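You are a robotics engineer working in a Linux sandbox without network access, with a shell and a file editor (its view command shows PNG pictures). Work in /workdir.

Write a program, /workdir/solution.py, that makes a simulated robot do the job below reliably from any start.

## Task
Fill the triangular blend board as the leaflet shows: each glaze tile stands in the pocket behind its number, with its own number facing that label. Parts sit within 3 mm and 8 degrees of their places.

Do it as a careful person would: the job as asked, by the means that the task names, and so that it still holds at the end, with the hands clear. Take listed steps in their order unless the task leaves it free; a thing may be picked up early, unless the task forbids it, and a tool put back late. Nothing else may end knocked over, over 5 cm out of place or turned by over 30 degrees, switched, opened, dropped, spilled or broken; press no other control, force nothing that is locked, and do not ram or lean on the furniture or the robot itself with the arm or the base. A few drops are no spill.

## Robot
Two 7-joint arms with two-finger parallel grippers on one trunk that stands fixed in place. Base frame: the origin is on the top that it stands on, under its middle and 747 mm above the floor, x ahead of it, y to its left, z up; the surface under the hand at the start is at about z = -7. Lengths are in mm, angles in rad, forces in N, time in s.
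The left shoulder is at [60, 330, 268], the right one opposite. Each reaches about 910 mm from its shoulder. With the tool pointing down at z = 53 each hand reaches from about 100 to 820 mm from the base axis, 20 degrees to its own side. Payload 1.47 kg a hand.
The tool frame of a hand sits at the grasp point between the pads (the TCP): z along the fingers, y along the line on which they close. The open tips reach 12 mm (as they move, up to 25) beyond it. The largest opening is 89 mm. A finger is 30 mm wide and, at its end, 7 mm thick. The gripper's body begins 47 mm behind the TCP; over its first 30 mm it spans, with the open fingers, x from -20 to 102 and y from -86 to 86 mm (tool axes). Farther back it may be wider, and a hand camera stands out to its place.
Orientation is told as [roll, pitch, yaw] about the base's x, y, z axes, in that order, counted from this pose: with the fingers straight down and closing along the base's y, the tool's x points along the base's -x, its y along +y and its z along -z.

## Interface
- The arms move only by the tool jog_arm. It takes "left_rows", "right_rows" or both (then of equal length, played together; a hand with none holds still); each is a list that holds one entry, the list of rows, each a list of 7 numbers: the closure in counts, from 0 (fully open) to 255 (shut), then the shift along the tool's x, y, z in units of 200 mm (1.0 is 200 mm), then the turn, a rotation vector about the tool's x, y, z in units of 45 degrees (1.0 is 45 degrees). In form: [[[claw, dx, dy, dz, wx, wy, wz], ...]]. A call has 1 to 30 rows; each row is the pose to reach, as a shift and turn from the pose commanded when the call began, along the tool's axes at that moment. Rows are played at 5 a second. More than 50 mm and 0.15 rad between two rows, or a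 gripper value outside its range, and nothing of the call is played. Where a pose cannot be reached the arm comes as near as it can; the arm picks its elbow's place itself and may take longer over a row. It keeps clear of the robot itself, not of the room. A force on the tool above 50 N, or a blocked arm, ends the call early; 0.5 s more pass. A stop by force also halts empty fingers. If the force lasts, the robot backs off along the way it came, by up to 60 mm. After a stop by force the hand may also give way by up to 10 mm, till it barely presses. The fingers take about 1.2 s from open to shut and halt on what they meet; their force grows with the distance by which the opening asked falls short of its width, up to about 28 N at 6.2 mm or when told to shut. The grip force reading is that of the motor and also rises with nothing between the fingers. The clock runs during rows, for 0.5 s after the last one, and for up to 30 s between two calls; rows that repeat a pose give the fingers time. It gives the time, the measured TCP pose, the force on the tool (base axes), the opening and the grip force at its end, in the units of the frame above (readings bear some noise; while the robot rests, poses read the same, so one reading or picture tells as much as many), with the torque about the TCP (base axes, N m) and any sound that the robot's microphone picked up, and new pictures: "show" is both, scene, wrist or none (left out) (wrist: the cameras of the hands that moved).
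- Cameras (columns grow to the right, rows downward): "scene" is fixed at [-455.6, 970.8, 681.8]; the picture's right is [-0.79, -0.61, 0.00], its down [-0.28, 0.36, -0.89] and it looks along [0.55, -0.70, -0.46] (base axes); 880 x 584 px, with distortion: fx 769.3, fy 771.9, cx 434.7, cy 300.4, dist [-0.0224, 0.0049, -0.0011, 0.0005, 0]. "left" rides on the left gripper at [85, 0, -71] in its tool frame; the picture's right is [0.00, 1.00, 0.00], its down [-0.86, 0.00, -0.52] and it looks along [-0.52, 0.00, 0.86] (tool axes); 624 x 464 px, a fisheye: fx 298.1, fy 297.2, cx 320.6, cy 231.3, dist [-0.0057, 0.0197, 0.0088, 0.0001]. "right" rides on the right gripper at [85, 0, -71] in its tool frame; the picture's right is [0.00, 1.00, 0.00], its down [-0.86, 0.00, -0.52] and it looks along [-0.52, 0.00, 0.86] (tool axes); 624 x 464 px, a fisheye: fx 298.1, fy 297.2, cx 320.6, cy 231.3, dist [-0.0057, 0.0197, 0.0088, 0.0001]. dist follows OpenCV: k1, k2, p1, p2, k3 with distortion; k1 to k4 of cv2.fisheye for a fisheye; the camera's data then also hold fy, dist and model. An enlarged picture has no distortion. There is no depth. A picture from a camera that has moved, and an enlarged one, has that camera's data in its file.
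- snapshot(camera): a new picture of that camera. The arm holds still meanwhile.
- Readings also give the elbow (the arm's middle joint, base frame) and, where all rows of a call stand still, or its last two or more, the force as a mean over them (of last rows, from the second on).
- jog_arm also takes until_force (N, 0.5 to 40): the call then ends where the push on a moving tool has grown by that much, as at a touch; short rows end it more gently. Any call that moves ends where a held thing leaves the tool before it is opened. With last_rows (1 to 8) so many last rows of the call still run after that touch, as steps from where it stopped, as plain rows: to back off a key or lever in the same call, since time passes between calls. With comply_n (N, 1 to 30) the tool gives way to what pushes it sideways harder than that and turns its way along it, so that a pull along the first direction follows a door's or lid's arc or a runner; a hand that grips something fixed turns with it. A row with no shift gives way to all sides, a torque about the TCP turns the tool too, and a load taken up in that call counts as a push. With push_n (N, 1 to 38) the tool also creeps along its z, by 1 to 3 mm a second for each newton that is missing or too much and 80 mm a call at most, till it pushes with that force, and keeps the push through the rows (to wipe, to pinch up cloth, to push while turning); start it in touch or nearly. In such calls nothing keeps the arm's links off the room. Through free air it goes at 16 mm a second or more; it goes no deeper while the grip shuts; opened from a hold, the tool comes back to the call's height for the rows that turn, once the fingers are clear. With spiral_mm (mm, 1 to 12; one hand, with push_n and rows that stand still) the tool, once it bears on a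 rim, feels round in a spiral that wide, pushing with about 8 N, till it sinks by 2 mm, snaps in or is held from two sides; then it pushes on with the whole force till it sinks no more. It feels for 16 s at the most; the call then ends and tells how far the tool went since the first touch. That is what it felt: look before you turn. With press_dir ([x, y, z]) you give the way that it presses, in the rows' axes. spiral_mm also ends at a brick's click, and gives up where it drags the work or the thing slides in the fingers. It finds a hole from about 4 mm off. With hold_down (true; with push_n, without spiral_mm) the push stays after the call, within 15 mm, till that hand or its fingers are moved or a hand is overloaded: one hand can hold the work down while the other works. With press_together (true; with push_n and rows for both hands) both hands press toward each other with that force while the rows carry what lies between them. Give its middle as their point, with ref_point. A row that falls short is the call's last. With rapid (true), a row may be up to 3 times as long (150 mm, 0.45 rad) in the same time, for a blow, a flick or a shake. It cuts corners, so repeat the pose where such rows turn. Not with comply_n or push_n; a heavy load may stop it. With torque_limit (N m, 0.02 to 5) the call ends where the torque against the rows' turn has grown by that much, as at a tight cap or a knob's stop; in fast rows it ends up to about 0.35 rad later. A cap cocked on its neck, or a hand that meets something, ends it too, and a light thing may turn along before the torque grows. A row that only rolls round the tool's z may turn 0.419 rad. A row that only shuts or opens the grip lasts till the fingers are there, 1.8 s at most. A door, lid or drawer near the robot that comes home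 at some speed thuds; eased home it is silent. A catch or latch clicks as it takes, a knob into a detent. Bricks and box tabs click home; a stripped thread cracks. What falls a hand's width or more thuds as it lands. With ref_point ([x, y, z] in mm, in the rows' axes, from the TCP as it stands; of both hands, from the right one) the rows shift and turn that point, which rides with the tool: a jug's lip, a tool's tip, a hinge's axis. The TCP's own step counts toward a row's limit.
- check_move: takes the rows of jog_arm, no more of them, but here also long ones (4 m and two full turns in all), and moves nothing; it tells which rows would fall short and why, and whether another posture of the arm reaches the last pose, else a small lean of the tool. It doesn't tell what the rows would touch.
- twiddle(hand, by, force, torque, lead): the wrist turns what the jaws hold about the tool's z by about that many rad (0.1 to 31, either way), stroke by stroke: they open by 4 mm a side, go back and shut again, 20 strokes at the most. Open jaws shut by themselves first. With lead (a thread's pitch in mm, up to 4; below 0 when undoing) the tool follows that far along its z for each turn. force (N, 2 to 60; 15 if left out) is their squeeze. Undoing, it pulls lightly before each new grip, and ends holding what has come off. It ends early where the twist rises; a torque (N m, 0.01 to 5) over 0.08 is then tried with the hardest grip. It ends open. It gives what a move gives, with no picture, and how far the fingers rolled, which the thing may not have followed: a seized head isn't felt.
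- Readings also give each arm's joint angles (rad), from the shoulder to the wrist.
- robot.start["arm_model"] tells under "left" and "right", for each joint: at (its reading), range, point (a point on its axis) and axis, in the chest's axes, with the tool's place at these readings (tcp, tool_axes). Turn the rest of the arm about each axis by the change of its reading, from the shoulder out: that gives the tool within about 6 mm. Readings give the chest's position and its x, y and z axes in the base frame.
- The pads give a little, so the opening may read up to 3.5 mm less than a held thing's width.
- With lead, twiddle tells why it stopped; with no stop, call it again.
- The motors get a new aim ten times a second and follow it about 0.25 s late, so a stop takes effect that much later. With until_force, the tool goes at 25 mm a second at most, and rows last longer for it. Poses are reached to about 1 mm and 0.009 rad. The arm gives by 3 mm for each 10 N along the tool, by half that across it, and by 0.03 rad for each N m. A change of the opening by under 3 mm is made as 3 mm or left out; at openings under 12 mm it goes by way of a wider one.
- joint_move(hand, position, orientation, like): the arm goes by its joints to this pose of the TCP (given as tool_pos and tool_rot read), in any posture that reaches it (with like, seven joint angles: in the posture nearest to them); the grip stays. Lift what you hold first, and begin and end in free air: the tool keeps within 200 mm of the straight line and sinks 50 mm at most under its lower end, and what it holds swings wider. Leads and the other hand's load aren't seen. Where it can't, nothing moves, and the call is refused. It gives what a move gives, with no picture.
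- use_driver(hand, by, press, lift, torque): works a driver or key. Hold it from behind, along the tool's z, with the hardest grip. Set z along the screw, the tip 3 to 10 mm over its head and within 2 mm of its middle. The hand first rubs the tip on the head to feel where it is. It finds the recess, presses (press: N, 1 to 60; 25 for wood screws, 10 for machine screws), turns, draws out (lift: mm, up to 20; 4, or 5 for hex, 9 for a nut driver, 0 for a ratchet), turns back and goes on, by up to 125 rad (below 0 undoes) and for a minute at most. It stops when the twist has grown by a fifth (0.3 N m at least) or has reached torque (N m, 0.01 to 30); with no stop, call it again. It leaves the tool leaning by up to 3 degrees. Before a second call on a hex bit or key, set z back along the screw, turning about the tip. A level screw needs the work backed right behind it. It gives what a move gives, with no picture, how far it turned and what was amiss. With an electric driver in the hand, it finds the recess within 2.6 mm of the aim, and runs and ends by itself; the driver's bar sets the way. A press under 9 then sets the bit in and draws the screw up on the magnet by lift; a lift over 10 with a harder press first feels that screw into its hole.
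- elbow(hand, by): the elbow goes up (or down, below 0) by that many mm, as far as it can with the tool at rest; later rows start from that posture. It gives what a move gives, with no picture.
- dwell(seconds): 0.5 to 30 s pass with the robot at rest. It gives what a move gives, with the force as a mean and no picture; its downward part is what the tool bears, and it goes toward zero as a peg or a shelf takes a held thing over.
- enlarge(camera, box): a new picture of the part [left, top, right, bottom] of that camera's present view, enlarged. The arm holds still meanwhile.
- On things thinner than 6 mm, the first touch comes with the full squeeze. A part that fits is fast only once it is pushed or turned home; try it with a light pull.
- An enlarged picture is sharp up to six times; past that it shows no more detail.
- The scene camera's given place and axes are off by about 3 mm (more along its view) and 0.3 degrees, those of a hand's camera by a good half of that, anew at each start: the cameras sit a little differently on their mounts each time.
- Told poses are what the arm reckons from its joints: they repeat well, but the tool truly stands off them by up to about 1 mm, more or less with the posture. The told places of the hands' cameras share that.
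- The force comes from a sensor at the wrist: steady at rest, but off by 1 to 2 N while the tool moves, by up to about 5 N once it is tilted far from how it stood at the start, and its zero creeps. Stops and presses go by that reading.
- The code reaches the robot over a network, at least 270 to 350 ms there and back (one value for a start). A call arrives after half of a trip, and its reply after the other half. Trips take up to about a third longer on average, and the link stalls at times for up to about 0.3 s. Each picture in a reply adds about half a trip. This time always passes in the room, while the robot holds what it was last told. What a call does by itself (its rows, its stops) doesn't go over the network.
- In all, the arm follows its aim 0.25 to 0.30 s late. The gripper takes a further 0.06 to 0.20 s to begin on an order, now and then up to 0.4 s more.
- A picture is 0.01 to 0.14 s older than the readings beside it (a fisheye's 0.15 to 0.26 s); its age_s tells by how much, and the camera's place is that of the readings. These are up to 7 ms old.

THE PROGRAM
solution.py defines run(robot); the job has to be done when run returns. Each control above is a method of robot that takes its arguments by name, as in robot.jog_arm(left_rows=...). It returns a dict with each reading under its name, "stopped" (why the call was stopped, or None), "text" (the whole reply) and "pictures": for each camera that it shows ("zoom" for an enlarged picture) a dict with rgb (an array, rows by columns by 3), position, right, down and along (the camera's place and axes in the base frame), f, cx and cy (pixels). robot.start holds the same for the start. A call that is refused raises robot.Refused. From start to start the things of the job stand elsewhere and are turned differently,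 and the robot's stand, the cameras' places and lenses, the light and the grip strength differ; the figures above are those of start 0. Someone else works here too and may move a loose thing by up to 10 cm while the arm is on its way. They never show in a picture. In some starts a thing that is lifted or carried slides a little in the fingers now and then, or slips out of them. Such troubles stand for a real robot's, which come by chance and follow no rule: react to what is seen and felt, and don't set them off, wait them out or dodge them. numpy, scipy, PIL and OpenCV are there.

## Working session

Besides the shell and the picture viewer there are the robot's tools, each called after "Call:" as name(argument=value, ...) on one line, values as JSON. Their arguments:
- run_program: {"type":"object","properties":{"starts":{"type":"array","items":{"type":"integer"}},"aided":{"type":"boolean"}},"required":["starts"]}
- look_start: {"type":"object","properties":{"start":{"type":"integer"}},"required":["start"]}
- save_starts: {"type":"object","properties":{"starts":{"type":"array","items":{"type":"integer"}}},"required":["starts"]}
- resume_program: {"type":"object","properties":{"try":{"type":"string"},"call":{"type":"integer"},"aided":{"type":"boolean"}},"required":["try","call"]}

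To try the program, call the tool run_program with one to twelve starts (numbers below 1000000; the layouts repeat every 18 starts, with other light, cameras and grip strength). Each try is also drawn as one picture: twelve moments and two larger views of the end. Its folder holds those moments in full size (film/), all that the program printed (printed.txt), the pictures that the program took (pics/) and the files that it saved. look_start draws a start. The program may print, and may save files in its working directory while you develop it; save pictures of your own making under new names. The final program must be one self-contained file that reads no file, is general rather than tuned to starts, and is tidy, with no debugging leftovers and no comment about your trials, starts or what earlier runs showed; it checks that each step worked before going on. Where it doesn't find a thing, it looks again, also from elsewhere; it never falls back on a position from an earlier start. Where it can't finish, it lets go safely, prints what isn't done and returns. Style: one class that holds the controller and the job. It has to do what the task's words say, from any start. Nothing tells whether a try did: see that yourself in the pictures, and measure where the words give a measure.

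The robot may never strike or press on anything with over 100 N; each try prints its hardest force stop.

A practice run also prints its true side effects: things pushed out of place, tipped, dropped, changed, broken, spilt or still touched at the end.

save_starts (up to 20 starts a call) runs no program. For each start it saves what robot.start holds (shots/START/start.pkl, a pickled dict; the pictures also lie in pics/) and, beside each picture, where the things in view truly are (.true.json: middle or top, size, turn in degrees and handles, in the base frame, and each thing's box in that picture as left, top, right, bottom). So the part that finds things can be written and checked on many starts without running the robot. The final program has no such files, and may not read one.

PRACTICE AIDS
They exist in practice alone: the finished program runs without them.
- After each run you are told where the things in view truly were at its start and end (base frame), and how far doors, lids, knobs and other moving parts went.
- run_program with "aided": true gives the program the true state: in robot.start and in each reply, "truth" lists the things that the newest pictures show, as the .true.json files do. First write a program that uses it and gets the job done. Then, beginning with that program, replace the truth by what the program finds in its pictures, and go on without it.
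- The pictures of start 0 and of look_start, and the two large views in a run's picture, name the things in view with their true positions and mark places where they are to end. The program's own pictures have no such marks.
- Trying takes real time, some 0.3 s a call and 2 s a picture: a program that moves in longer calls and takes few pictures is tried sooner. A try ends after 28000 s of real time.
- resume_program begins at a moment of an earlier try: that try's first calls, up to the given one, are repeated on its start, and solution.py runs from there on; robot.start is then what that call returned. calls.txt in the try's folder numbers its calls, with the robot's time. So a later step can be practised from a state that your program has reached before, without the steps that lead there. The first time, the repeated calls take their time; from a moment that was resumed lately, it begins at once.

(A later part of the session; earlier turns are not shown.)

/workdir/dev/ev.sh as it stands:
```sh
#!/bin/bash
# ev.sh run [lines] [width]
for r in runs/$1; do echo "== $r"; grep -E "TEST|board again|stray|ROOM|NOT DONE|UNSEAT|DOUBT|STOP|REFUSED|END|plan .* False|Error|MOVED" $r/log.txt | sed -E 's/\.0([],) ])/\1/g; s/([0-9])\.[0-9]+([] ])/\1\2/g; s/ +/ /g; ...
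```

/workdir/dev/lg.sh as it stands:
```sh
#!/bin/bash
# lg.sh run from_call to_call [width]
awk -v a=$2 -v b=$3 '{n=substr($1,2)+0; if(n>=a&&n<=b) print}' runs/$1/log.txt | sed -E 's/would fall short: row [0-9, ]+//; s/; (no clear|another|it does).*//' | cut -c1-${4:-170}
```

```bash
cd /workdir && cat src/60_tiles.py src/70_planning.py
```

```text
    # ---------------------------------------------------------------- finding the tiles

    def stand_out(self, views, shapes):
        """For shapes, each a set of points: how far each point looks darker than the table around it."""
        total, weights = np.zeros(shapes.shape[:-1]), np.zeros(len(shapes))
        for view in views:
            weight = self.trust(view, shapes.mean(axis=1))
            if weight.any():
                detail = view.focal[0] / (view.pose[2, 3] - self.table)
                shrink = min(1.0, 1 / detail)
                low = cv2.resize(view.tones.min(axis=2), None, fx=shrink, fy=shrink, interpolation=cv2.INTER_AREA)
                setting = ndimage.grey_closing(low, int(36 * detail * shrink) * 2 + 1)
                low = ndimage.grey_opening(low, int(5 * detail * shrink) * 2 + 3)
                mask = cv2.GaussianBlur(np.clip((0.92 - low / (setting + 1)) / 0.14, 0, 1), (0, 0), 1.5)
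                pixels = (self.project(view, shapes[weight > 0]) + 0.5) * shrink - 0.5
                total[weight > 0] += weight[weight > 0, None] * self.sample(mask, pixels)
                weights += weight
        return total / np.maximum(weights, 0.3)[:, None]

    def board_distance(self, points):
        """How far points are outside the board's outline, seen from above."""
        local = self.apply(np.linalg.inv(self.board), points)[..., None, :2] - BOARD_OUTLINE * self.scale
        sides = np.roll(BOARD_OUTLINE, -1, axis=0) - BOARD_OUTLINE
        return (local * sides[:, ::-1] * [1, -1] / np.linalg.norm(sides, axis=1, keepdims=True)).sum(-1).max(-1)

    def leaflet_distance(self, points):
        if self.leaflet is None:
            return np.full(points.shape[:-1], 1000.0)
        local = self.apply(np.linalg.inv(self.leaflet.pose), points)
        beyond = np.maximum(self.leaflet.left - local[..., 0], local[..., 0] - self.leaflet.right)
        return np.maximum(np.maximum(beyond, -local[..., 1]), points[..., 2] - 320)

    def fit_tile(self, views, pose, spread, reaches=(4, 3, 2, 1, 0.6), screens=()):
        """Fits a tile to the views that show its place best; gives its pose and the share of edges that match."""
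        trust = [self.trust(view, self.middle(pose)[None])[0] for view in views]
        views = [views[index] for index in np.argsort(trust)[-5:] if trust[index] > 0]
        screens = [other for other in screens if 15 < self.tile_spacing(pose, other) < 130]
        edges_of = partial(self.tile_edges, screens=screens, on_table=self.board_distance(self.middle(pose)) > 20)
        pose, support = self.fit(views, edges_of, pose, spread, reaches)
        if len(views) > 1 and 0.35 < support < 0.8:
            seen = [self.fit([view], edges_of, pose, VIEW_SLACK, (2.5, 1.5, 0.8))[0] for view in views]
            views = [self.altered(view, pose=pose @ np.linalg.inv(each) @ view.pose) for view, each in zip(views, seen)]
            support = self.fit(views, edges_of, pose, spread, (0.6,))[1]
        return pose, support

    def best_fits(self, views, poses, spread, limit, screens=()):
        """Fits tiles from the most promising of many poses; gives (pose, support) of distinct tiles, clearest first."""
        scores, tries, found = self.likeness(views, poses), np.zeros(len(poses)), []
        while len(found) < limit and scores.max(initial=0) > 0.2:
            best = scores.argmax()
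            found.append(self.fit_tile(views, poses[best], spread, screens=screens))
            distance = self.tile_spacing(poses, poses[best])
            tries[distance < 24] += 6 if found[-1][1] > 0.8 else 2 if found[-1][1] < 0.3 else 1
            alike = np.abs((poses[:, :3, :3] * poses[best, :3, :3]).sum(axis=1)).min(axis=1) > 0.9
            scores[(alike & (poses[:, :3, 2] @ poses[best, :3, 2] > 0) & (distance < 6)) | (tries >= 6)] = 0
        tiles = []
        self.dbg = found
        for pose, support in sorted(found, key=lambda each: -each[1]):
            if support > 0.6 and all(self.tile_spacing(pose, other) > 28 for other, _ in tiles):
                tiles.append((pose, support))
        return tiles

    @staticmethod
    def middle(poses):
        return poses[..., :3, 3] + 30 * poses[..., :3, 2]

    def tile_spacing(self, a, b):
        return np.linalg.norm(self.middle(a) - self.middle(b), axis=-1)

    def standing_tiles(self, views, middle, half_size):
        """The tiles that stand on the table within a rectangle."""
        x, y = np.meshgrid(*(np.arange(m - h, m + h, 4.0) for m, h in zip(middle, half_size)))
        spots = np.dstack([x, y, np.full_like(x, self.table)]).reshape(-1, 3)
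        spots = spots[(self.board_distance(spots) > 8) & self.in_work_area(spots)]
        axis = self.scale * np.array([(0, 0, 4), (0, 0, 20), (0, 0, 36), (0, 0, 52)])
        spots = spots[self.stand_out(views, spots[:, None] + axis).min(axis=1) > 0.55]
        poses = np.tile([self.pose(yaw=yaw) for yaw in np.arange(12) * np.pi / 12], (len(spots), 1, 1, 1))
        poses[:, :, :3, 3] = spots[:, None]
        return self.best_fits(views, poses.reshape(-1, 4, 4), STANDING, 6 + np.prod(half_size) / 2000)

    def in_work_area(self, points):
        robot = np.min([np.linalg.norm((points - middle)[..., :2], axis=-1) for middle, _ in ROBOT_FEET], axis=0)
        return (self.leaflet_distance(points) > 0) & (robot > 72)

    def mark_glaze(self, view, glaze):
        """The view with two maps: where it shows no known tile, and where it shows this glaze besides."""
        free = np.ones(view.rgb.shape[:2], np.float32)
        for pose in self.tile_poses():
            if self.in_sight(view, self.middle(pose)[None], border=-60)[0]:
                corners = self.project(view, self.apply(pose, self.scale * TILE_CORNERS[8:]))
                cv2.fillConvexPoly(free, cv2.convexHull(corners.round().astype(np.int32)), 0)
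        gap = self.colour_gap(view.rgb / self.palest(view.rgb[::8, ::8]), glaze)
        return self.altered(view, free=free, marked=np.float32(1 / (1 + (gap / 4) ** 2)))

    def glaze_match(self, views, points):
        """How well the views agree that the marked glaze is at the points, from 0 to 1."""
        total, weights = np.zeros((2, *points.shape[:-1]))
        for view in views:
            pixels = self.project(view, points)
            weight = self.trust(view, points) * self.sample(view.free, pixels)
            total, weights = total + weight * self.sample(view.marked, pixels), weights + weight
        return total / np.maximum(weights, 2)

    def glaze_spots(self, views, middle, half_size, spacing):
        """Points over a rectangle, away from the known tiles, that have the marked glaze; the likeliest first."""
        steps = [np.arange(m - h, m + h, 5.0) for m, h in zip([*middle, self.table + 44], [*half_size, 40])]
        grid, spots = np.stack(np.meshgrid(*steps), axis=-1), []
        match = (self.glaze_match(views, grid) * self.in_work_area(grid)) ** 2
        match[match > 0.02] *= self.distance_to_things(grid[match > 0.02]) > 2
        match = ndimage.white_tophat(ndimage.gaussian_filter(match, (1.5, 1.5, 1), mode="nearest"), (13, 13, 1))
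        while len(spots) < 30 and match.max() > 0.02:
            spots.append(grid.reshape(-1, 3)[match.argmax()])
            match[np.abs(grid - spots[-1])[..., :2].max(axis=-1) < spacing] = 0
        return spots

    def lowest_point(self, poses):
        return poses[..., 2, 3] + self.scale * (poses[..., 2, :3] @ TILE_CORNERS.T).min(axis=-1)

    def likeliest_poses(self, views, poses, level):
        """The best of many tile poses, each bettered by ever smaller random steps; level ones, or in any way."""
        def rated(poses):
            return self.likeness(views, poses) - (self.distance_to_things(self.middle(poses)) < 2)

        random, scores = np.random.default_rng(0), rated(poses)
        spread = (2.5, 2.5, 0, 0, 0, 0.12) if level else (2.5, 2.5, 2.5, 0.12, 0.12, 0.12)
        for count, size in ((120, 1), (100, 1), (80, 0.8), (60, 0.6), (50, 0.4), (40, 0.25))[2 * level:]:
            steps = self.shifted(np.vstack([np.zeros(6), size * random.normal(size=(30, 6)) * spread]))
            poses = poses[np.argsort(-scores)[:count], None]
            pivots = np.tile(np.eye(4), (len(poses), 1, 1, 1))
            pivots[..., :3, 3] = self.middle(poses)
            trials = pivots @ steps @ np.linalg.inv(pivots) @ poses
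            scores = rated(trials.reshape(-1, 4, 4)).reshape(len(trials), -1)
            poses, scores = trials[np.arange(len(trials)), scores.argmax(axis=1)], scores.max(axis=1)
        return poses

    def poses_at(self, spot, attitudes):
        """Poses on the table or the board that have a tile's slab near the spot, for pairs of tilt and spin."""
        turns = [self.pose(yaw=yaw, pitch=tilt) @ self.pose(yaw=spin, z=-40 * self.scale) for tilt, spin in attitudes
                 for yaw in np.linspace(0, 2 * np.pi, int(20 * np.sin(tilt)) + 1, endpoint=False)]
        shifts, outside = np.array(list(itertools.product(range(-12, 13, 4), repeat=2))), self.board_distance(spot)
        floors = [self.table] * int(outside > -20) + [self.board[2, 3] - 1] * int(outside < 20)
        poses = np.tile(turns, (len(floors), len(shifts), 1, 1, 1))
        poses[..., :2, 3] += (spot[:2] + shifts)[:, None]
        poses[..., 2, 3] += np.reshape(floors, (-1, 1, 1)) - self.lowest_point(poses)
        return poses.reshape(-1, 4, 4)

    def could_rest(self, pose):
        """Whether a tile at this pose would touch something without reaching into it, and has not proved a mirage."""
        body, corners = (self.apply(pose, self.scale * points) for points in (SLAB_POINTS, TILE_CORNERS))
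        return (self.distance_to_things(np.vstack([body, body - 16 * pose[:3, 2]])).min() > 1
                and -9 < self.distance_to_things(corners).min() < 5
                and all(self.tile_spacing(pose, mirage) > 5 for mirage in self.mirages))

    def stray_tile(self, views, glaze, middle, half_size):
        """The pose of a tile with this glaze that stands, lies or leans in any way within a rectangle; or None."""
        views, spins, found = [self.mark_glaze(view, glaze) for view in views], np.arange(6) * np.pi / 6, []
        resting = [*itertools.product((0, np.pi), spins), (np.pi / 2, 0), (ON_FACE, np.pi / 2)]
        leaning = list(itertools.product(np.arange(0.3, 2.3, 0.325), spins))
        spots = self.glaze_spots(views, middle, half_size, 18)
        for first, last, attitudes in ((0, 2, resting), (0, 1, leaning), (2, 8, resting), (1, 3, leaning),
                                       (8, 18, resting), (18, 30, resting), (3, 6, leaning), (6, 10, leaning)):
            if first < len(spots) and not (first and any(merit > 0.92 for merit, _ in found)):
                poses = np.vstack([self.poses_at(spot, attitudes) for spot in spots[first:last]])
                poses = self.likeliest_poses(views, poses, attitudes is resting)
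                for pose, support in self.best_fits(views, poses, ANY_WAY, 6, self.tile_poses()):
                    match = self.glaze_match(views, self.apply(pose, self.scale * SLAB_POINTS)).mean()
                    found += [(support + 0.25 * match, pose)] if self.could_rest(pose) else []
                self.note("spot")
        self.note("stray", [(self.middle(pose).round().tolist(), round(float(merit), 2)) for merit, pose in found])
        return max([(0.74, None), *found], key=lambda each: each[0])[1]

    # ---------------------------------------------------------------- planning

    def pocket(self, number, board=None):
        """The pose of a tile that stands in its pocket."""
        x, y, _ = self.scale * POCKETS[number - 1]
        return (self.board if board is None else board) @ self.pose(x, y, -self.scale * POCKET_DEPTH)

    def tile_poses(self, ignore=None):
        loose = [tile.pose for tile in self.loose if tile is not ignore and not tile.lost]
        return loose + [self.pocket(number) for number in self.seated]

    @staticmethod
    def box_distance(points, boxes):
        return np.min([np.linalg.norm(np.maximum(np.abs(points - middle) - half, 0), axis=-1)
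                       for middle, half in boxes], axis=0)

    def tile_distance(self, pose, points):
        local = self.apply(np.linalg.inv(pose), points) / self.scale
        return self.scale * self.box_distance(local, [((0, 0, 4), (16, 12, 4)), ((0, 0, 30), (16, 6.5, 30))])

    def distance_to_things(self, points, ignore=None):
        """How far points are from the table, the arms' base plates, the board, the leaflet and the tiles."""
        distance = np.min([points[..., 2] - self.table, self.box_distance(points, BASE_PLATES),
                           np.maximum(self.board_distance(points), points[..., 2] - self.board[2, 3]),
                           self.leaflet_distance(points)], axis=0)
        low = points[..., 2] < self.table + 220
        for pose in self.tile_poses(ignore):
            distance[low] = np.minimum(distance[low], self.tile_distance(pose, points[low]))
        return distance

    def stands_on_table(self, pose):
        return pose[2, 2] > 0.99 and abs(pose[2, 3] - self.table) < 4

    def grips(self, pose, kind):
        """Grips of one kind on a tile at this pose, leaning in many ways, with the tile's pose in the tool frame."""
        axis, height, short, aside, width, room = kind
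        target, width, found = self.apply(pose, (0, 0, height * self.scale)), width * self.scale, []
        floor = self.board[2, 3] if self.board_distance(target) < 10 else max(self.table, self.lowest_point(pose) - 1)
        tips = [(x, side * (width + room + 14) / 2, self.finger_reach(width)) for x in (-15, 15) for side in (-1, 1)]
        for sign, lean in itertools.product((1, -1), 0.15 * np.arange(-7, 8)) if abs(pose[2, axis]) < 0.72 else ():
            closing = sign * pose[:3, axis]
            tool = self.pose(yaw=np.arctan2(-closing[0], closing[1]), roll=np.arcsin(closing[2]))
            tool = tool @ self.pose(pitch=lean) @ TOOL_DOWN
            tool[:3, 3] = target - short * tool[:3, 2] + aside * tool[:3, 0]
            too_low = floor + 3 - self.apply(tool, tips)[:, 2].min()
            tool = self.slid(tool, (0, 0, 1), max(0.0, too_low) / np.hypot(*closing[:2]))
            found.append(Record(held=np.linalg.inv(tool) @ pose, width=width, opening=width + room, lean=lean,
                                name=(GRIPS.index(kind), sign, lean),  #~
                                cost=25 * abs(lean) + sign + 4 * min(GRIPS.index(kind), 3)))
        return found

    @staticmethod
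    def slid(tools, way, by):
        """Tool poses, moved as nearly that way as they can be without the fingers sweeping sideways."""
        way, moved = way - (way * tools[..., :3, 1]).sum(axis=-1, keepdims=True) * tools[..., :3, 1], tools.copy()
        moved[..., :3, 3] += by * way / np.linalg.norm(way, axis=-1, keepdims=True)
        return moved

    def drawn_back(self, tools, by):
        """Tool poses on the way in to a grip: above it and, close to an arm's bulging foot, also farther from that."""
        away, distance = self.from_shoulder(tools)
        return self.slid(tools, (0, 0, 1) + away * np.clip((130 - distance) / 30, 0, 1), by)

    def margins(self, hand, poses, opening, ignore):
        """For tool poses and the way up from them: how much room is to spare toward the robot and the things."""
        poses = np.asarray(poses)
        above = self.drawn_back(poses, 48)
        above[:, 2, 3] = self.safe_height()
        robot, things = self.clearance(hand, np.vstack([poses, self.drawn_back(poses, 35), above]), opening, ignore)
        return np.c_[robot - 4, 2 * (things - 3)].reshape(3, -1, 2).min(axis=0)

    def stretch(self, hand, pose):
        """A cost for working far from the hand's own shoulder."""
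        return 0.06 * max(0, np.hypot(*(pose[:2, 3] - self.arms[hand].shoulder[:2])) - 430)

    def holds(self, tile, poses, kinds, least):
        """The pairs of hand and grip that have the least margin with the tile at each of the poses, best first.
        Those that are like one that has failed on this tile are left out."""
        found = []
        for hand, kind in itertools.product(HANDS, kinds):
            failed = [tool for each, tool in tile.failed if each == hand]
            grips = [grip for grip in self.grips(poses[0], kind)
                     if not any(self.alike(pose @ np.linalg.inv(grip.held), tool, 8, 0.2)
                                for pose in poses for tool in failed)]
            if grips:
                tools = [pose @ np.linalg.inv(grip.held) for pose in poses for grip in grips]
                margins = self.margins(hand, tools, grips[0].opening, tile).reshape(len(poses), -1, 2).min(axis=0)
                cost = 2 * (hand != self.working) + sum(self.stretch(hand, pose) for pose in poses)
                found += [(cost + grip.cost - np.minimum(margin, 20).sum() - 6 * min(*margin, 0), hand, grip)
                          for grip, margin in zip(grips, margins) if all(margin > least)]
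        return [each[1:] for each in sorted(found, key=lambda each: each[0])]

    def direct_holds(self, tile, pose, number):
        """The holds that take the tile from this pose into its pocket; tight ones only if the pocket needs them."""
        for least in (3, -1, -8) if self.stands_on_table(pose) else ():
            if any(abs(grip.lean) < 0.8 for _, grip in self.holds(tile, [self.pocket(number)], GRIPS[:1], least)):
                holds = self.holds(tile, [pose, self.pocket(number)], GRIPS[:1], least)
                return [(hand, grip) for hand, grip in holds if abs(grip.lean) < 0.8]
        return []

    def lifting_holds(self, tile, least=-1):
        """The holds that lift the tile at all."""
        return self.holds(tile, [tile.pose], GRIPS[:4] if tile.pose[2, 2] > 0.95 else GRIPS, least)

    def free_spots(self, tile):
        """Places on the table with room for a tile and the fingers, more beside a fallen one; the handiest first."""
        x, y = np.meshgrid(np.arange(150, 511, 20.0), self.board[1, 3] + np.arange(-420, 421, 20.0))
        spots = np.dstack([x, y, np.full_like(x, self.table)]).reshape(-1, 3)
        room = np.minimum(self.board_distance(spots) + 5, self.leaflet_distance(spots) - 30)
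        for pose in self.tile_poses(tile):
            keep_off = 15 if pose[2, 2] > 0.95 else 70
            room = np.minimum(room, np.linalg.norm((spots - self.middle(pose))[:, :2], axis=1) - keep_off)
        room = np.minimum(room, np.linalg.norm((spots - self.middle(tile.pose))[:, :2], axis=1))
        reach = [np.hypot(*(spots - arm.shoulder)[:, :2].T) for arm in self.arms.values()]
        merit = np.minimum(room, 80) - 0.1 * np.abs(np.subtract(reach, 400)).sum(axis=0)
        fit = (room > 45) & (np.min(reach, axis=0) > 210)
        chosen = []
        for spot in spots[fit][np.argsort(-merit[fit])]:
            if all(np.linalg.norm(spot - other) > 80 for other in chosen):
                chosen.append(spot)
        return chosen

    def resting_places(self, hand, tile, grip, attitude):
        """The poses on free spots of the table, in this attitude, in which the hand can leave the tile."""
        if (attitude @ np.linalg.inv(grip.held))[2, 2] > -0.5:
            return []
        yaws = self.yaw_of(self.board) + np.pi / 6 * np.array([0, 1, -1, 2, -2, 3, -3, 4, -4, 5, -5, 6])
        poses = [self.pose(*spot, yaw) @ attitude for spot in self.free_spots(tile) for yaw in yaws]
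        margins = self.margins(hand, poses @ np.linalg.inv(grip.held), grip.opening, tile) if poses else []
        return [pose for pose, margin in zip(poses, margins) if all(margin > (10, 8 if attitude[2, 2] > 0.5 else 0))]

    def lying_attitudes(self, grip):
        """The ways to lay a tile in this grip on a face or an edge, with the fingers just off the table."""
        for tilt, flip in itertools.product((self.pose(roll=ON_FACE), self.pose(pitch=np.pi / 2)), (0, np.pi)):
            pose = tilt @ self.pose(yaw=flip, z=-30)
            pose = self.raised(pose, -self.lowest_point(pose))
            tool = pose @ np.linalg.inv(grip.held)
            tips = self.apply(tool, [(x, 0, self.finger_reach(grip.width)) for x in (-15, 15)])[:, 2].min()
            if abs(tool[2, 1]) < 0.2 and tips > -6:
                yield self.raised(pose, max(0.0, 4 + 45 * abs(tool[2, 1]) - tips))

    def plan_to_stand(self, tile, number, lifts):
        """Hand, grip and places to stand the tile on the table, if possible where it can go on into the pocket."""
        moves, fallback = ((hand, grip, self.resting_places(hand, tile, grip, np.eye(4))) for hand, grip in lifts), None
        for hand, grip, places in itertools.islice((move for move in moves if move[2]), 6):
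            fallback = fallback or (hand, grip, places)
            for index, pose in enumerate(places[:24]):
                if self.direct_holds(tile, pose, number):
                    return hand, grip, places[index:]
        return fallback

    def plan_to_lay(self, tile, lifts):
        """Hand, grip and places to lay a fallen tile where there is room to stand it up."""
        moves = ((hand, grip, self.resting_places(hand, tile, grip, attitude))
                 for hand, grip in lifts for attitude in self.lying_attitudes(grip))
        for hand, grip, places in itertools.islice((move for move in moves if move[2]), 6):
            for index, pose in enumerate(places[:48]):
                if any(self.resting_places(each, tile, next_grip, np.eye(4))
                       for each, next_grip in self.holds(tile, [pose], GRIPS[:2], (14, 0))):
                    return hand, grip, places[index:]
        return None

    def plan(self, tile, number, least=-1):
        """The next move of the tile toward its pocket: hand, grip and resting places (none to go straight in)."""
        for hand, grip in self.direct_holds(tile, tile.pose, number) if tile.number == number else ():
            return hand, grip, []
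        lifts = self.lifting_holds(tile, least)
        return self.plan_to_stand(tile, number, lifts) or self.plan_to_lay(tile, lifts)

    def obstacles(self, tile):
        """The poses of the fewest other tiles that have to go for a hand to get at this one; the nearest first."""
        others, options = self.tile_poses(tile), []
        loose, seated, self.loose, self.seated = self.loose, self.seated, [tile], set()
        lifts = self.lifting_holds(tile)
        self.loose, self.seated = loose, seated
        for _, grip in lifts:
            spheres, tool = self.hand_spheres(grip.opening), tile.pose @ np.linalg.inv(grip.held)
            centres = np.array([self.apply(self.drawn_back(tool, by), spheres[:, :3]) for by in (0, 35)])
            options.append([pose for pose in others if (self.tile_distance(pose, centres) - spheres[:, 3]).min() < 2.5])
        return sorted(min(filter(len, options), key=len, default=[]), key=partial(self.tile_spacing, tile.pose))
```

```bash
cd /workdir && dev/ev.sh '033_start0' 30 150; dev/ev.sh '033_start2' 50 150; grep -h -E "\] plan .* (left|right) (8|9) " runs/033_*/log.txt | cut -c1-150
```

```text
== runs/033_start0
[180] TESTDROP
[201] stray [] TRUE [('t4', [142, -272, 9], 91)]
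[255] stray [] TRUE [('t4', [142, -272, 9], 91)]
[271] stray [] TRUE [('t4', [142, -272, 9], 91)]
[289] stray [] TRUE [('t4', [142, -272, 9], 91)]
[307] stray [] TRUE [('t4', [142, -272, 9], 91)]
[323] stray [] TRUE [('t4', [142, -272, 9], 91)]
[417] stray [] TRUE [('t4', [142, -272, 9], 91)]
[471] stray [] TRUE [('t4', [142, -272, 9], 91)]
[487] stray [] TRUE [('t4', [142, -272, 9], 91)]
[505] stray [] TRUE [('t4', [142, -272, 9], 91)]
[523] stray [] TRUE [('t4', [142, -272, 9], 91)]
[537] stray [] TRUE [('t4', [142, -272, 9], 91)]
[537] NOT DONE 4
[582] TESTDROP
[598] stray [([347, -147, 5], 0.99)] TRUE [('t4', [142, -272, 9], 91), ('t6', [347, -147, 3], 97)]
[598] plan 6 None False right 8 -1 0 [ 322 -130 9] -0 [459 185 10]
[613] plan 6 None False right 1 -1 0 [459 185 10] -0 [ 390. -110 -4 ]
[676] TESTDROP
[693] stray [([268, 300, 5], 0.88), ([268, 300, 5], 0.9), ([268, 300, 5], 0.88), ([268, 300, 5], 0.88)] TRUE [('t4', [142, -272, 9], 91), ('t7', [269,
[693] plan 7 None False left 3 1 0 [267 269 8] -0 [ 390. -110 -4 ]
[787] TESTDROP
[808] stray [([278, -170, 5], 1.05), ([278, -170, 5], 1.05)] TRUE [('t4', [142, -272, 9], 91), ('t10', [277, -170, 3], 97)]
[808] plan 10 None False right 9 1 0 [ 266 -142 8] -0 [378 -83 9]
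[821] plan 10 None False right 3 -1 0 [378 -83 9] -0 [430. 189 -4 ]
[893] TESTDROP
[909] stray [([283, -91, 24], 1.1)] TRUE [('t4', [142, -272, 9], 91), ('t11', [283, -91, 22], 60)]
[909] plan 11 None False right 9 -1 -0 [ 304 -106 9 ] 0 [412 165 14]
[922] plan 11 None False left 1 -1 -0 [412 165 14] -0 [ 230. -190 -4 ]
[1000] TESTDROP
== runs/033_start2
[177] TESTDROP
[198] stray [([315, -174, 6], 1.02), ([315, -174, 6], 1.02)] TRUE [('t4', [315, -172, 5], 91)]
[198] plan 4 None False right 6 -1 0 [ 305 -145 6] -0 [170 -12 6]
[212] plan 4 None False left 0 -1 -0 [170 -12 6] 0 [170. 37 -8 ]
[290] REFUSED joint_move it found no way there; nothing moved
[311] TESTDROP
[327] stray [([452, -77, -0], 1.03), ([452, -77, -2], 0.85)] TRUE [('t6', [450, -76, -1], 97)]
[327] plan 6 None False right 8 -1 0 [426 -61 3 ] -0 [169 -72 4]
[340] plan 6 None False right 1 1 -0 [169 -72 4] -0 [170. 37 -8]
[407] TESTDROP
[423] stray [([324, 202, 21], 1.22)] TRUE [('t7', [323, 203, 19], 56)]
[423] plan 7 None False left 8 -1 0 [321 226 4] 0 [169 -71 3]
[448] stray [([425, 63, 33], 0.71), ([421, 95, 54], 0.73)] TRUE [('t7', [323, 203, 19], 56)]
[508] stray [([415, 65, 48], 0.69)] TRUE [('t7', [323, 203, 19], 56)]
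[526] stray [] TRUE [('t7', [323, 203, 19], 56)]
[542] stray [([449, 118, 49], 0.71)] TRUE [('t7', [323, 203, 19], 56)]
[564] stray [] TRUE [('t7', [323, 203, 19], 56)]
[580] stray [] TRUE [('t7', [323, 203, 19], 56)]
[646] stray [] TRUE [('t7', [323, 203, 19], 56)]
[706] stray [] TRUE [('t7', [323, 203, 19], 56)]
[722] stray [([447, 118, 49], 0.67)] TRUE [('t7', [323, 203, 19], 56)]
[740] stray [] TRUE [('t7', [323, 203, 19], 56)]
[760] stray [] TRUE [('t7', [323, 203, 19], 56)]
[778] stray [] TRUE [('t7', [323, 203, 19], 56)]
[778] NOT DONE 7
[845] TESTDROP
[861] stray [([337, -137, -1], 1.03), ([337, -137, -2], 1.03)] TRUE [('t7', [323, 203, 19], 56), ('t10', [336, -136, -1], 97)]
[861] plan 10 None False right 1 -1 0 [ 317 -115 3. ] -0 [185 -17 3]
[875] plan 10 None False left 1 1 -0 [185 -17 3] -0 [170. 37 -8]
[944] TESTDROP
[961] stray [([410, -41, 23], 1.11)] TRUE [('t7', [323, 203, 19], 56), ('t11', [411, -42, 21], 24)]
[961] plan 11 None False right 1 -1 0 [422 -43 -4] 0 [170. -42 -8 ]
[1044] TESTDROP
[1060] stray [([365, 74, 26], 0.92), ([456, 92, 31], 0.78)] TRUE [('t7', [325, 203, 19], 58), ('t13', [389, 429, -1], 97)]
[1060] ROOM 9 [337 31 12]
[1060] plan 9 9 False left 2 -1 0 [337 31 12] 1 [170. -42 -8 ]
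[1074] plan 9 None False left 9 -1 0 [361 44 28 ] -0 [169 27 7]
[1086] MOVED t1 [484, 54, 39] -91 -> [484, 48, 39] -90 tilt 0
[1086] MOVED t2 [436, 83, 39] -92 -> [434, 76, 39] -91 tilt 0
[1086] MOVED t3 [435, 28, 39] -92 -> [435, 21, 39] -90 tilt 0
[1086] MOVED t4 [388, 112, 40] -92 -> [386, 104, 40] -90 tilt 0
[1086] MOVED t5 [387, 57, 40] -92 -> [386, 48, 40] -90 tilt 0
[1086] MOVED t6 [385, 1, 40] -92 -> [386, -7, 40] -90 tilt 0
[1086] MOVED t7 [325, 203, 19] -5 -> [323, 197, 16] 0 tilt 64
[1086] MOVED t8 [339, 86, 39] -92 -> [338, 76, 39] -91 tilt 0
[1086] MOVED t10 [336, -25, 39] -91 -> [336, -34, 39] -90 tilt 0
[1086] MOVED t11 [293, 171, 40] -92 -> [290, 160, 40] -90 tilt 0
[1086] MOVED t12 [291, 115, 39] -93 -> [289, 104, 39] -92 tilt 0
[1086] MOVED blend board [383, 57, 4] -92 -> [382, 48, 4] -90 tilt 0
[1101] stray [] TRUE [('t5', [386, 48, 40], 0), ('t7', [323, 197, 16], 64), ('t8', [338, 76, 39], 0), ('t10', [336, -34, 39], 0), ('t11', [290, 160, 4
[598 t1548] plan 6 None False right 8 -1 0.0 [ 322.17 -130.95    9.09] -0.12 [459.61 185.83  10.09]
[808 t1972] plan 10 None False right 9 1 0.0 [ 266.31 -142.51    8.71] -0.14 [378.01 -83.33   9.38]
[909 t2177] plan 11 None False right 9 -1 -0.15 [ 304.22 -106.17    9.5 ] 0.49 [412.39 165.25  14.71]
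[1022 t2390] plan 13 None False left 8 -1 -0.15 [265.58 320.47   9.98] -0.14 [377.99 -82.08   9.38]
[193 t365] plan 4 None False left 9 1 0.0 [180.41 -20.86  11.86] -0.13 [149.32  22.82  12.8 ]
[646 t1316] plan 10 None False right 9 -1 0.0 [ 311.29 -122.05   12.24] -0.15 [149.3   22.46  12.18]
[796 t1666] plan 11 None False right 9 -1 0.0 [211.53 136.85  12.9 ] -0.17 [149.33  22.94  11.64]
[327 t589] plan 6 None False right 8 -1 0.0 [426.79 -61.63   3.1 ] -0.12 [169.13 -72.07   4.79]
[423 t765] plan 7 None False left 8 -1 0.0 [321.47 226.76   4.02] 0.56 [169.15 -71.9    3.52]
[1074 t2414] plan 9 None False left 9 -1 0.0 [361.68  44.07  28.2 ] -0.08 [169.13  27.99   7.86]
[1384 t3012] plan 7 None False left 8 1 0.0 [320.2  222.14   4.99] 0.44 [170.17 -21.85  11.03]
[488 t1002] plan 7 None False left 9 -1 0.0 [250.75 279.41  40.4 ] -0.66 [147.81  13.93  12.53]
[811 t1627] plan 13 None False left 8 -1 0.0 [300.87 452.41  12.9 ] -0.14 [254.62 -51.84  13.04]
[189 t356] plan 4 None False right 9 -1 0.15 [ 177.68 -440.4     5.61] -0.12 [295.46  13.04   7.15]
[589 t1152] plan 11 None False right 8 -1 0.0 [ 315.2  -376.96    5.89] -0.11 [319.78  -2.02   8.23]
[763 t1544] plan 13 None False left 9 -1 0.0 [300.82  -4.92   5.31] -0.12 [236.13  23.15   7.45]
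[663 t1297] plan 10 None False left 8 -1 0.0 [310.41  19.51  13.08] -0.15 [147.78  19.97  12.96]
```

```bash
cd /workdir && dev/lg.sh '033_start2' 423 450 200; echo; dev/lg.sh '033_start2' 1044 1102 200 | grep -v MOVED; echo; for r in runs/033_*; do grep -h -A6 -E "\] plan .* (left|right) (8|9) " $r/log.txt | grep -E "plan|grasp|DROPPED|STOP" | cut -c1-110; done
```

```text
[423 t765]   view 71 views_around left
[423 t765] stray [([324.0, 202.0, 21.0], 1.22)] TRUE [('t7', [323.0, 203.0, 19.0], 56)]
[423 t765] plan 7 None False left 8 -1 0.0 [321.47 226.76   4.02] 0.56 [169.15 -71.9    3.52]
[430 t798] grasp 0.0 55.4 [-0.3, -0.7, 0.2] [-0.47 -0.02 -0.29]
[432 t802] SEARCH [321.47 226.76   4.02]
[435 t808]   view 72 views_around left
[438 t812]   view 73 views_around left
[441 t816]   view 74 views_around left
[445 t827]   view 75 views_around left
[448 t831]   view 76 views_around left
[448 t831] stray [([425.0, 63.0, 33.0], 0.71), ([421.0, 95.0, 54.0], 0.73)] TRUE [('t7', [323.0, 203.0, 19.0], 56)]

[1044 t2334] TESTDROP
[1044 t2334] DROPPED [321.5 228.7 142.9]
[1044 t2334] SEARCH [321.77 228.46  92.7 ]
[1047 t2339]   view 201 views_around left
[1050 t2344]   view 202 views_around left
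[1053 t2347]   view 203 views_around left
[1057 t2358]   view 204 views_around left
[1060 t2362]   view 205 views_around left
[1060 t2362] stray [([365.0, 74.0, 26.0], 0.92), ([456.0, 92.0, 31.0], 0.78)] TRUE [('t7', [325.0, 203.0, 19.0], 58), ('t13', [389.0, 429.0, -1.0], 97)]
[1060 t2362] ROOM 9 [337.39  31.51  12.02]
[1060 t2362] plan 9 9 False left 2 -1 0.0 [337.39  31.51  12.02] 1.0 [170.   -42.23  -8.9 ]
[1067 t2404] grasp 11.6 11.75 [-0.9, -0.4, -0.2] [ 0.09 -0.19  0.26]
[1074 t2414] plan 9 None False left 9 -1 0.0 [361.68  44.07  28.2 ] -0.08 [169.13  27.99   7.86]
[1081 t2427] grasp 29.6 55.4 [-1.2, 5.5, 2.1] [0.65 2.13 0.89]
[1083 t2430] SEARCH [361.68  44.07  28.2 ]
[1086 t2434]   view 206 views_around left
[1090 t2445]   view 207 views_around left
[1094 t2458]   view 208 views_around left
[1098 t2469]   view 209 views_around left
[1101 t2473]   view 210 views_around left
[1101 t2473] stray [] TRUE [('t5', [386.0, 48.0, 40.0], 0), ('t7', [323.0, 197.0, 16.0], 64), ('t8', [338.0, 76.0, 39.0], 0), ('t10', [336.0, -34.0, 39.0], 0), ('t11', [290.0, 160.0, 40.0], 0), ('t12'

[598 t1548] plan 6 None False right 8 -1 0.0 [ 322.17 -130.95    9.09] -0.12 [459.61 185.83  10.09]
[605 t1572] grasp 62.9 61.04 [1.0, 0.3, -1.6] [ 0.5  -0.05  0.06]
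[613 t1590] plan 6 None False right 1 -1 0.9 [459.61 185.83  10.09] -0.12 [ 390.   -110.92   -4.3 ]
[619 t1602] grasp 31.9 32.63 [1.8, 0.6, -0.7] [ 0.1  -0.53 -0.19]
[808 t1972] plan 10 None False right 9 1 0.0 [ 266.31 -142.51    8.71] -0.14 [378.01 -83.33   9.38]
[814 t1995] grasp 61.1 61.04 [0.9, 0.5, -1.5] [ 0.51 -0.05 -0.03]
[821 t2007] plan 10 None False right 3 -1 0.75 [378.01 -83.33   9.38] -0.12 [430.   189.41  -4.3 ]
[828 t2021] grasp 31.9 32.63 [0.2, 0.7, -0.2] [ 0.17  0.2  -0.3 ]
[909 t2177] plan 11 None False right 9 -1 -0.15 [ 304.22 -106.17    9.5 ] 0.49 [412.39 165.25  14.71]
[915 t2207] grasp 63.2 61.04 [0.0, 0.5, -1.2] [0.07 0.87 0.21]
[922 t2221] plan 11 None False left 1 -1 -0.75 [412.39 165.25  14.71] -0.12 [ 230.   -190.72   -4.3 ]
[934 t2247] grasp 32.5 32.63 [-0.4, 0.5, 0.6] [ 0.29  0.4  -0.36]
[944 t2268] plan 11 11 True left 0 -1 0.0 [ 233.11 -198.27   -4.3 ] 1.0
[1022 t2390] plan 13 None False left 8 -1 -0.15 [265.58 320.47   9.98] -0.14 [377.99 -82.08   9.38]
[1029 t2414] grasp 62.0 61.04 [-0.1, 0.2, 0.6] [0.05 0.32 0.27]
[1037 t2431] plan 13 None False right 3 -1 -0.75 [377.99 -82.08   9.38] -0.12 [430.   190.66  -4.3 ]
[1050 t2463] grasp 31.9 32.63 [0.0, 0.6, -1.3] [ 0.29 -0.09 -0.59]
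[1066 t2498] plan 13 13 True left 0 -1 0.0 [431.84 189.76  -4.3 ] 1.0
[193 t365] plan 4 None False left 9 1 0.0 [180.41 -20.86  11.86] -0.13 [149.32  22.82  12.8 ]
[199 t385] grasp 59.5 58.45 [0.6, 0.2, -0.1] [0.14 0.12 0.01]
[206 t400] plan 4 None False right 1 -1 -0.75 [149.32  22.82  12.8 ] -0.12 [150.   -47.4   -1.46]
[221 t436] grasp 30.9 31.24 [0.1, 0.8, 0.5] [-0.11  0.26  0.18]
[240 t487] plan 4 4 True left 0 -1 0.0 [149.28 -47.51  -1.46] 1.0
[646 t1316] plan 10 None False right 9 -1 0.0 [ 311.29 -122.05   12.24] -0.15 [149.3   22.46  12.18]
[653 t1361] grasp 58.8 58.45 [0.5, 0.7, -0.2] [-0.13  0.12  0.21]
[660 t1375] plan 10 None False right 1 -1 -0.75 [149.3   22.46  12.18] -0.12 [150.   -47.76  -1.46]
[667 t1389] grasp 30.9 31.24 [0.3, 0.4, 0.0] [0.45 0.05 0.01]
[677 t1409] plan 10 10 True right 0 -1 -0.15 [149.04 -47.31  -1.46] 1.0
[796 t1666] plan 11 None False right 9 -1 0.0 [211.53 136.85  12.9 ] -0.17 [149.33  22.94  11.64]
[807 t1705] grasp 60.9 58.45 [0.4, 0.8, 0.0] [0.36 0.21 0.05]
[814 t1718] plan 11 None False right 1 -1 -0.75 [149.33  22.94  11.64] -0.12 [150.   -47.28  -1.46]
[821 t1732] grasp 30.9 31.24 [0.6, 0.6, -0.1] [-0.01 -0.25  0.44]
[839 t1778] plan 11 11 True left 0 -1 0.0 [150.76 -47.03  -1.46] 1.0
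[327 t589] plan 6 None False right 8 -1 0.0 [426.79 -61.63   3.1 ] -0.12 [169.13 -72.07   4.79]
[333 t610] grasp 57.1 55.4 [1.3, -0.4, 0.6] [0.14 0.49 0.35]
[340 t623] plan 6 None False right 1 1 -0.75 [169.13 -72.07   4.79] -0.12 [170.   37.7  -8.9]
[347 t636] grasp 29.3 29.61 [0.6, -1.8, 1.2] [ 0.05  0.1  -0.23]
[423 t765] plan 7 None False left 8 -1 0.0 [321.47 226.76   4.02] 0.56 [169.15 -71.9    3.52]
[430 t798] grasp 0.0 55.4 [-0.3, -0.7, 0.2] [-0.47 -0.02 -0.29]
[1074 t2414] plan 9 None False left 9 -1 0.0 [361.68  44.07  28.2 ] -0.08 [169.13  27.99   7.86]
[1081 t2427] grasp 29.6 55.4 [-1.2, 5.5, 2.1] [0.65 2.13 0.89]
[1384 t3012] plan 7 None False left 8 1 0.0 [320.2  222.14   4.99] 0.44 [170.17 -21.85  11.03]
[1391 t3044] grasp 56.0 55.4 [-0.2, 0.3, -0.7] [ 0.2  -0.67  0.26]
[1398 t3058] plan 7 None False left 1 -1 -0.75 [170.17 -21.85  11.03] -0.12 [170.    48.36  -8.9 ]
[1405 t3072] grasp 29.3 29.61 [-0.4, 0.8, -0.4] [0.16 0.2  0.57]
[1415 t3090] plan 7 7 True left 0 -1 0.0 [165.75  42.67  -8.9 ] 1.0
[488 t1002] plan 7 None False left 9 -1 0.0 [250.75 279.41  40.4 ] -0.66 [147.81  13.93  12.53]
[495 t1019] grasp 29.6 55.8 [-4.0, 5.2, 30.7] [ 1.49 -3.21  7.68]
[811 t1627] plan 13 None False left 8 -1 0.0 [300.87 452.41  12.9 ] -0.14 [254.62 -51.84  13.04]
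[817 t1653] grasp 56.7 55.8 [0.6, 0.4, 0.4] [-0.43  0.61  0.28]
[824 t1667] plan 13 None False left 1 1 -0.75 [254.62 -51.84  13.04] -0.12 [150.   -55.07   0.02]
[832 t1688] grasp 29.6 29.83 [2.4, -0.8, -0.2] [ 0.27  0.06 -0.88]
[189 t356] plan 4 None False right 9 -1 0.15 [ 177.68 -440.4     5.61] -0.12 [295.46  13.04   7.15]
[195 t380] grasp 56.8 55.76 [-0.4, -0.4, 0.9] [-0.69 -0.74 -0.2 ]
[203 t402] plan 4 None False left 1 -1 0.9 [295.46  13.04   7.15] -0.12 [370.   -42.43  -6.59]
[216 t432] grasp 48.0 29.8 [0.5, 0.2, -0.5] [-12.56  -0.21  10.51]
[589 t1152] plan 11 None False right 8 -1 0.0 [ 315.2  -376.96    5.89] -0.11 [319.78  -2.02   8.23]
[596 t1194] grasp 57.6 55.76 [0.2, -0.9, 0.9] [-0.27  0.32  0.24]
[604 t1212] plan 11 None False right 1 1 -0.75 [319.78  -2.02   8.23] -0.12 [190.    37.34  -6.59]
[610 t1225] grasp 29.1 29.8 [0.2, -1.6, 0.4] [-0.03  0.26  0.19]
[763 t1544] plan 13 None False left 9 -1 0.0 [300.82  -4.92   5.31] -0.12 [236.13  23.15   7.45]
[769 t1586] grasp 56.4 55.76 [0.6, -0.4, -0.9] [ 0.54  0.31 -0.3 ]
[776 t1598] plan 13 None False left 1 1 -0.75 [236.13  23.15   7.45] -0.12 [290.    -2.54  -6.59]
[783 t1617] grasp 29.1 29.8 [0.9, -0.2, -0.8] [-0.62 -0.15  0.3 ]
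[663 t1297] plan 10 None False left 8 -1 0.0 [310.41  19.51  13.08] -0.15 [147.78  19.97  12.96]
[670 t1330] grasp 59.6 59.42 [0.3, -0.8, 0.0] [-0.27 -0.33  0.23]
[678 t1346] plan 10 None False right 1 1 -0.75 [147.78  19.97  12.96] -0.12 [ 310.   -110.33   -0.36]
[692 t1376] grasp 31.3 31.76 [0.4, -0.5, -0.1] [-0.74  0.54 -0.61]
```

```bash
cd /workdir && cat dev/x_edge.py dev/lib.py dev/build.py; cat dev/t_stray.py
```

```text
_seat = Dev.seat
def seat(s, hand, number):
    done = s.__dict__.setdefault('planted', set())
    if abs(s.first['left_tool_pos'][0] - SKIP) > .05 and number not in done and number in (4, 6, 7, 10, 11, 13, 15):
        done.add(number); a = s.pocket(number)[:3, 3]; w = (s.held.tile.pose[:3, 3] - a) * (1, 1, 0); w /= np.linalg.norm(w); want = s.rng.uniform(-5, 28)
        r = next(r for r in range(400) if s.board_distance(a + r * w) > want)
        if s.travel(hand, s.pose(*(r * w)[:2], 80) @ s.pocket(number) @ s.pose(yaw=s.rng.normal(0, .3)) @ np.linalg.inv(s.held.pose)):
            s.set_opening(hand, s.held.grip.opening); s.set_opening(hand, 0); s.note('TESTDROP'); s.offset = True; return False
    return _seat(s, hand, number)
Dev.seat = seat
def lifting_holds(s, tile, least=-1):
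    if getattr(s, 'offset', False) and tile.pose[2, 2] < .9:
        s.offset = False; h = s.holds(tile, [tile.pose], GRIPS[8:], least)
        if h and s.rng.random() < .4: return h
    return BlendBoardJob.lifting_holds(s, tile, least)
Dev.lifting_holds = lifting_holds
SKIP = 0
import os; os.environ['OMP_NUM_THREADS']=os.environ['OPENBLAS_NUM_THREADS']='1'
import sys,glob,time; sys.path.insert(0,'/workdir/dev')
parts=sorted(glob.glob('/workdir/src/*.py'))
src=''.join(open(f).read() for f in parts if os.path.basename(f)<'05')+'\n\nclass J:\n'+''.join(open(f).read() for f in parts if '05'<=os.path.basename(f)<'90')
open('/tmp/libsrc.py','w').write(src); exec(compile(src,'/tmp/libsrc.py','exec'))
from data import *
np.set_printoptions(suppress=True,precision=2,linewidth=200)
def prep(d):
    for v in d.views:
        if not hasattr(v,'told'): v.told=v.pose.copy()
        v.tones=cv2.GaussianBlur(16*np.sqrt(v.rgb,dtype=np.float32),(0,0),.7)
    return d
def mk():
    j=J.__new__(J); j.scale=1.; j.seated={}; j.table=0.; j.mounts={h:np.eye(4) for h in HANDS}; j.fine_ridges=j.tile_ridges(4); j.coarse_ridges=j.tile_ridges(12); return j
def draw(j,v,P,col=(0,255,0),im=None,r=12):
    im=v.rgb.copy() if im is None else im
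    for p in j.project(v,P).reshape(-1,2): 
        if np.abs(p).max()<5000: cv2.circle(im,tuple(np.round(p*16).astype(int)),r,col,-1,cv2.LINE_AA,4)
    return im
class Views:
    def __init__(s,p): s.f=sorted(glob.glob(p+'/v/*.pkl'))
    def __len__(s): return len(s.f)
    def raw(s,i): return Record(**pickle.load(open(s.f[i],'rb')))
    def __getitem__(s,i):
        v=s.raw(i); v.rgb=cv2.imdecode(v.rgb,1)[:,:,::-1].copy(); v.tones=cv2.GaussianBlur(16*np.sqrt(v.rgb,dtype=np.float32),(0,0),.7); return v
def rload(r):
    p=sorted(glob.glob(f'/workdir/runs/{r}'))[-1]; d=pickle.load(open(p+'/data.pkl','rb'))
    return Record(views=Views(p),figures=d['figures'],glazes=d['glazes'],start=d['start'],path=p)
def at(d,i):
    v=d.views[i]
    j=J(Record(start=d.start)) if not hasattr(d,'j') else d.j; d.j=j; j.note=lambda *a:print('  note',*a)
    vars(j).update(pickle.loads(v.state)); j.figures=d.figures; j.glazes=d.glazes; v.tool=v.told@np.linalg.inv(j.lenses[v.hand]); return j,v
def tr(v,n): return v.truth.get(f'number {NAMES[n-1]} tile' if isinstance(n,int) else n)
import glob,os,sys,re
parts=sorted(glob.glob('/workdir/src/*.py'))
head=''.join(open(f).read() for f in parts if os.path.basename(f)<'05')
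body=''.join(open(f).read() for f in parts if '05'<=os.path.basename(f)<'90')
src=head+'\n\nclass BlendBoardJob:\n'+body.rstrip()+'\n'
if len(sys.argv)>1 and sys.argv[1]=='final':
    src=re.sub(r'^( *self\.(note\(|dbg = ).*|.*  #~)\n','',src,flags=re.M)+'\n\ndef run(robot):\n    BlendBoardJob(robot).run()\n'
else:
    src+=open('/workdir/dev/wrap.py').read()+''.join(open(f).read() for f in sys.argv[1:])
open('/workdir/solution.py','w').write(src); compile(src,'solution.py','exec'); print(len(src.split('\n')),'lines')
from lib import *
def cases(d):
    grp=[]
    for i in range(len(d.views)+1):
        w=d.views.raw(i) if i<len(d.views) else None
        if grp and (w is None or w.kind!='views_around' or len(grp)==4): yield grp; grp=[]
        if w and w.kind=='views_around': grp.append(i)
ims=[]
for a in sys.argv[1:]:
    r,*rest=a.split(':'); d=rload(r)
    idx=[int(i) for i in rest[0].split(',')]
    j,v=at(d,idx[-1]); V=[d.views[i] for i in idx]; n=int(rest[1]) if len(rest)>1 else v.number; t=tr(v,n); print(a,t['centre'],t.get('tilt'))
    c=np.array(t['centre']); g=j.glazes[n]
    t0=time.time(); p=j.stray_tile(V,g,c[:2],(170,170)); print(None if p is None else (j.middle(p),p[2,:3],j.likeness(V,g,p[None])),round(time.time()-t0))
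    for w in (V+V)[:4]:
        im=w.rgb if p is None else draw(j,w,j.apply(p,j.tile_edges(w,p,j.tile_poses())[:,:3]),(255,255,0),r=20); ims.append(cv2.getRectSubPix(im,(220,220),tuple(j.project(w,c))))
sheet(ims,4,os.environ.get('OUT','/tmp/a.png'))
```

```bash
cd /workdir && dev/lg.sh '033_start0' 180 202 160; cat dev/t_120.py; cat src/40_camera.py
```

```text
[180 t346] TESTDROP
[180 t346] DROPPED [ 165.7 -141.4  152.9]
[180 t346] SEARCH [ 165.88 -141.43   98.9 ]
[183 t352]   view 39 views_around left
[187 t363]   view 40 views_around left
[191 t374]   view 41 views_around left
[192 t374] SHORT left hand (row 16: the arm would meet the other arm; short by 6.0 mm and 0.175 rad
[198 t387]   view 42 views_around left
[201 t391]   view 43 views_around left
[201 t391] stray [] TRUE [('t4', [142.0, -272.0, 9.0], 91)]
from t_edge import *
j,T=f(12); j.note=print; j.working='right'; j.seated=set(range(1,15)); j.glazes={k:np.ones(3) for k in NUMBERS}
p=j.pose(374,-72,0,np.radians(37))@j.pose(pitch=np.pi/2)@j.pose(z=-29.3); p=j.raised(p,j.table-j.lowest_point(p)); t=j.add_tile(p,np.ones(3))
print(j.board_distance(j.apply(p,j.scale*PTS)).min(), j.board_distance(j.apply(p,[(0,0,0),(0,0,58)])))
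for h,g in j.lifting_holds(t,-30)[:8]: print('  ',h,g.name,j.margins(h,[t.pose@np.linalg.inv(g.held)],g.opening,t))
q=j.plan(t,15); print(q and (q[0],q[1].name,q[2][0][:3]))
    # ---------------------------------------------------------------- cameras

    @staticmethod
    def camera_pose(picture):
        pose = np.eye(4)
        pose[:3, :3] = Rotation.from_matrix(np.c_[picture["right"], picture["down"], picture["along"]]).as_matrix()
        pose[:3, 3] = picture["position"]
        return pose

    def as_view(self, hand, picture):
        """A picture of a hand camera with its told and its calibrated pose, and the state of that hand."""
        told = self.camera_pose(picture)
        return Record(hand=hand, told=told, pose=told @ self.mounts[hand], tool=self.tool(hand),
                      opening=self.readings[hand + "_gripper_width"], rgb=picture["rgb"], marked=None,
                      tones=cv2.GaussianBlur(16 * np.sqrt(picture["rgb"], dtype=np.float32), (0, 0), 0.7),
                      centre=np.array([picture["cx"], picture["cy"]]),
                      focal=np.array([picture["f"], picture.get("fy", picture["f"])]),
                      fisheye=picture["dist"] if picture.get("model") == "fisheye" else None)

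    @staticmethod
    def altered(view, **changes):
        return Record(**{**vars(view), **changes})

    def imagined_view(self, hand, tool):
        """The geometry of the wide view that the hand would have from a tool pose."""
        return self.altered(self.first_views[hand], pose=tool @ self.lenses[hand], tool=tool,
                            opening=self.opening[hand])

    @staticmethod
    def project(view, points):
        local = (np.asarray(points, float) - view.pose[:3, 3]) @ view.pose[:3, :3]
        if view.fisheye is None:
            return view.centre + view.focal * local[..., :2] / np.maximum(local[..., 2:], 1.0)
        across = np.linalg.norm(local[..., :2], axis=-1, keepdims=True) + 1e-9
        angle = np.minimum(np.arctan2(across, local[..., 2:]), 1.5)
        bent = angle * np.polyval([*view.fisheye[::-1], 1], angle ** 2)
        return view.centre + view.focal * local[..., :2] * bent / across

    @staticmethod
    def sample(image, pixels):
        """Interpolated image values at pixels of any shape."""
        flat = np.asarray(pixels, np.float32).reshape(-1, 2)
        padded = np.resize(flat, (len(flat) // 1024 + 1, 1024, 2))
        values = cv2.remap(image, padded, None, cv2.INTER_LINEAR, borderMode=cv2.BORDER_REPLICATE)
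        return values.reshape(-1, *image.shape[2:])[:len(flat)].reshape(*np.shape(pixels)[:-1], *image.shape[2:])

    def wide_view(self, hand):
        return self.as_view(hand, self.robot.snapshot(camera=hand)["pictures"][hand])

    def close_view(self, hand, points):
        """An enlarged picture of the region that holds the points."""
        wide = self.imagined_view(hand, self.tool(hand))
        pixels, size = self.project(wide, points), np.array(wide.rgb.shape[1::-1])
        half = np.clip(np.ptp(pixels, axis=0).max() / 2, 52, size.min() / 2)
        middle = np.clip((pixels.min(axis=0) + pixels.max(axis=0)) / 2, half, size - half)
        box = np.r_[middle - half, middle + half].round().astype(int).tolist()
        return self.as_view(hand, self.robot.enlarge(camera=hand, box=box)["pictures"]["zoom"])

    def viewing_pose(self, hand, target, azimuth, elevation, distance, aside):
        """The tool pose whose camera sees the target from that direction, turned aside by an angle."""
        eye = target + distance * np.r_[np.cos(elevation) * np.array([np.cos(azimuth), np.sin(azimuth)]),
                                        np.sin(elevation)]
        ahead = np.arctan2(np.sin(elevation), np.cos(elevation) * np.cos(aside))
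        pose = self.pose(yaw=azimuth + np.pi + aside, pitch=ahead - 1.15) @ TOOL_DOWN
        pose[:3, 3] = eye - pose[:3, :3] @ self.lenses[hand][:3, 3]
        return pose

    def look_at(self, hand, points, angles, screens=()):
        """Takes the hand to the first of the viewing angles that it can take and that shows all the points."""
        poses = np.array([self.viewing_pose(hand, np.mean(points, axis=0), *each) for each in angles])
        tries = 0
        for group in np.array_split(poses, 1 + len(poses) // 40):
            robot, things = self.clearance(hand, group, self.opening[hand])
            for pose in group[(robot > 15) & (things > 25)]:
                if self.in_sight(self.imagined_view(hand, pose), points, screens, border=20).all():
                    self.use(hand)
                    if self.travel(hand, pose):
                        return True
                    tries += 1
                    if tries == 3:
                        return False
        return False
```

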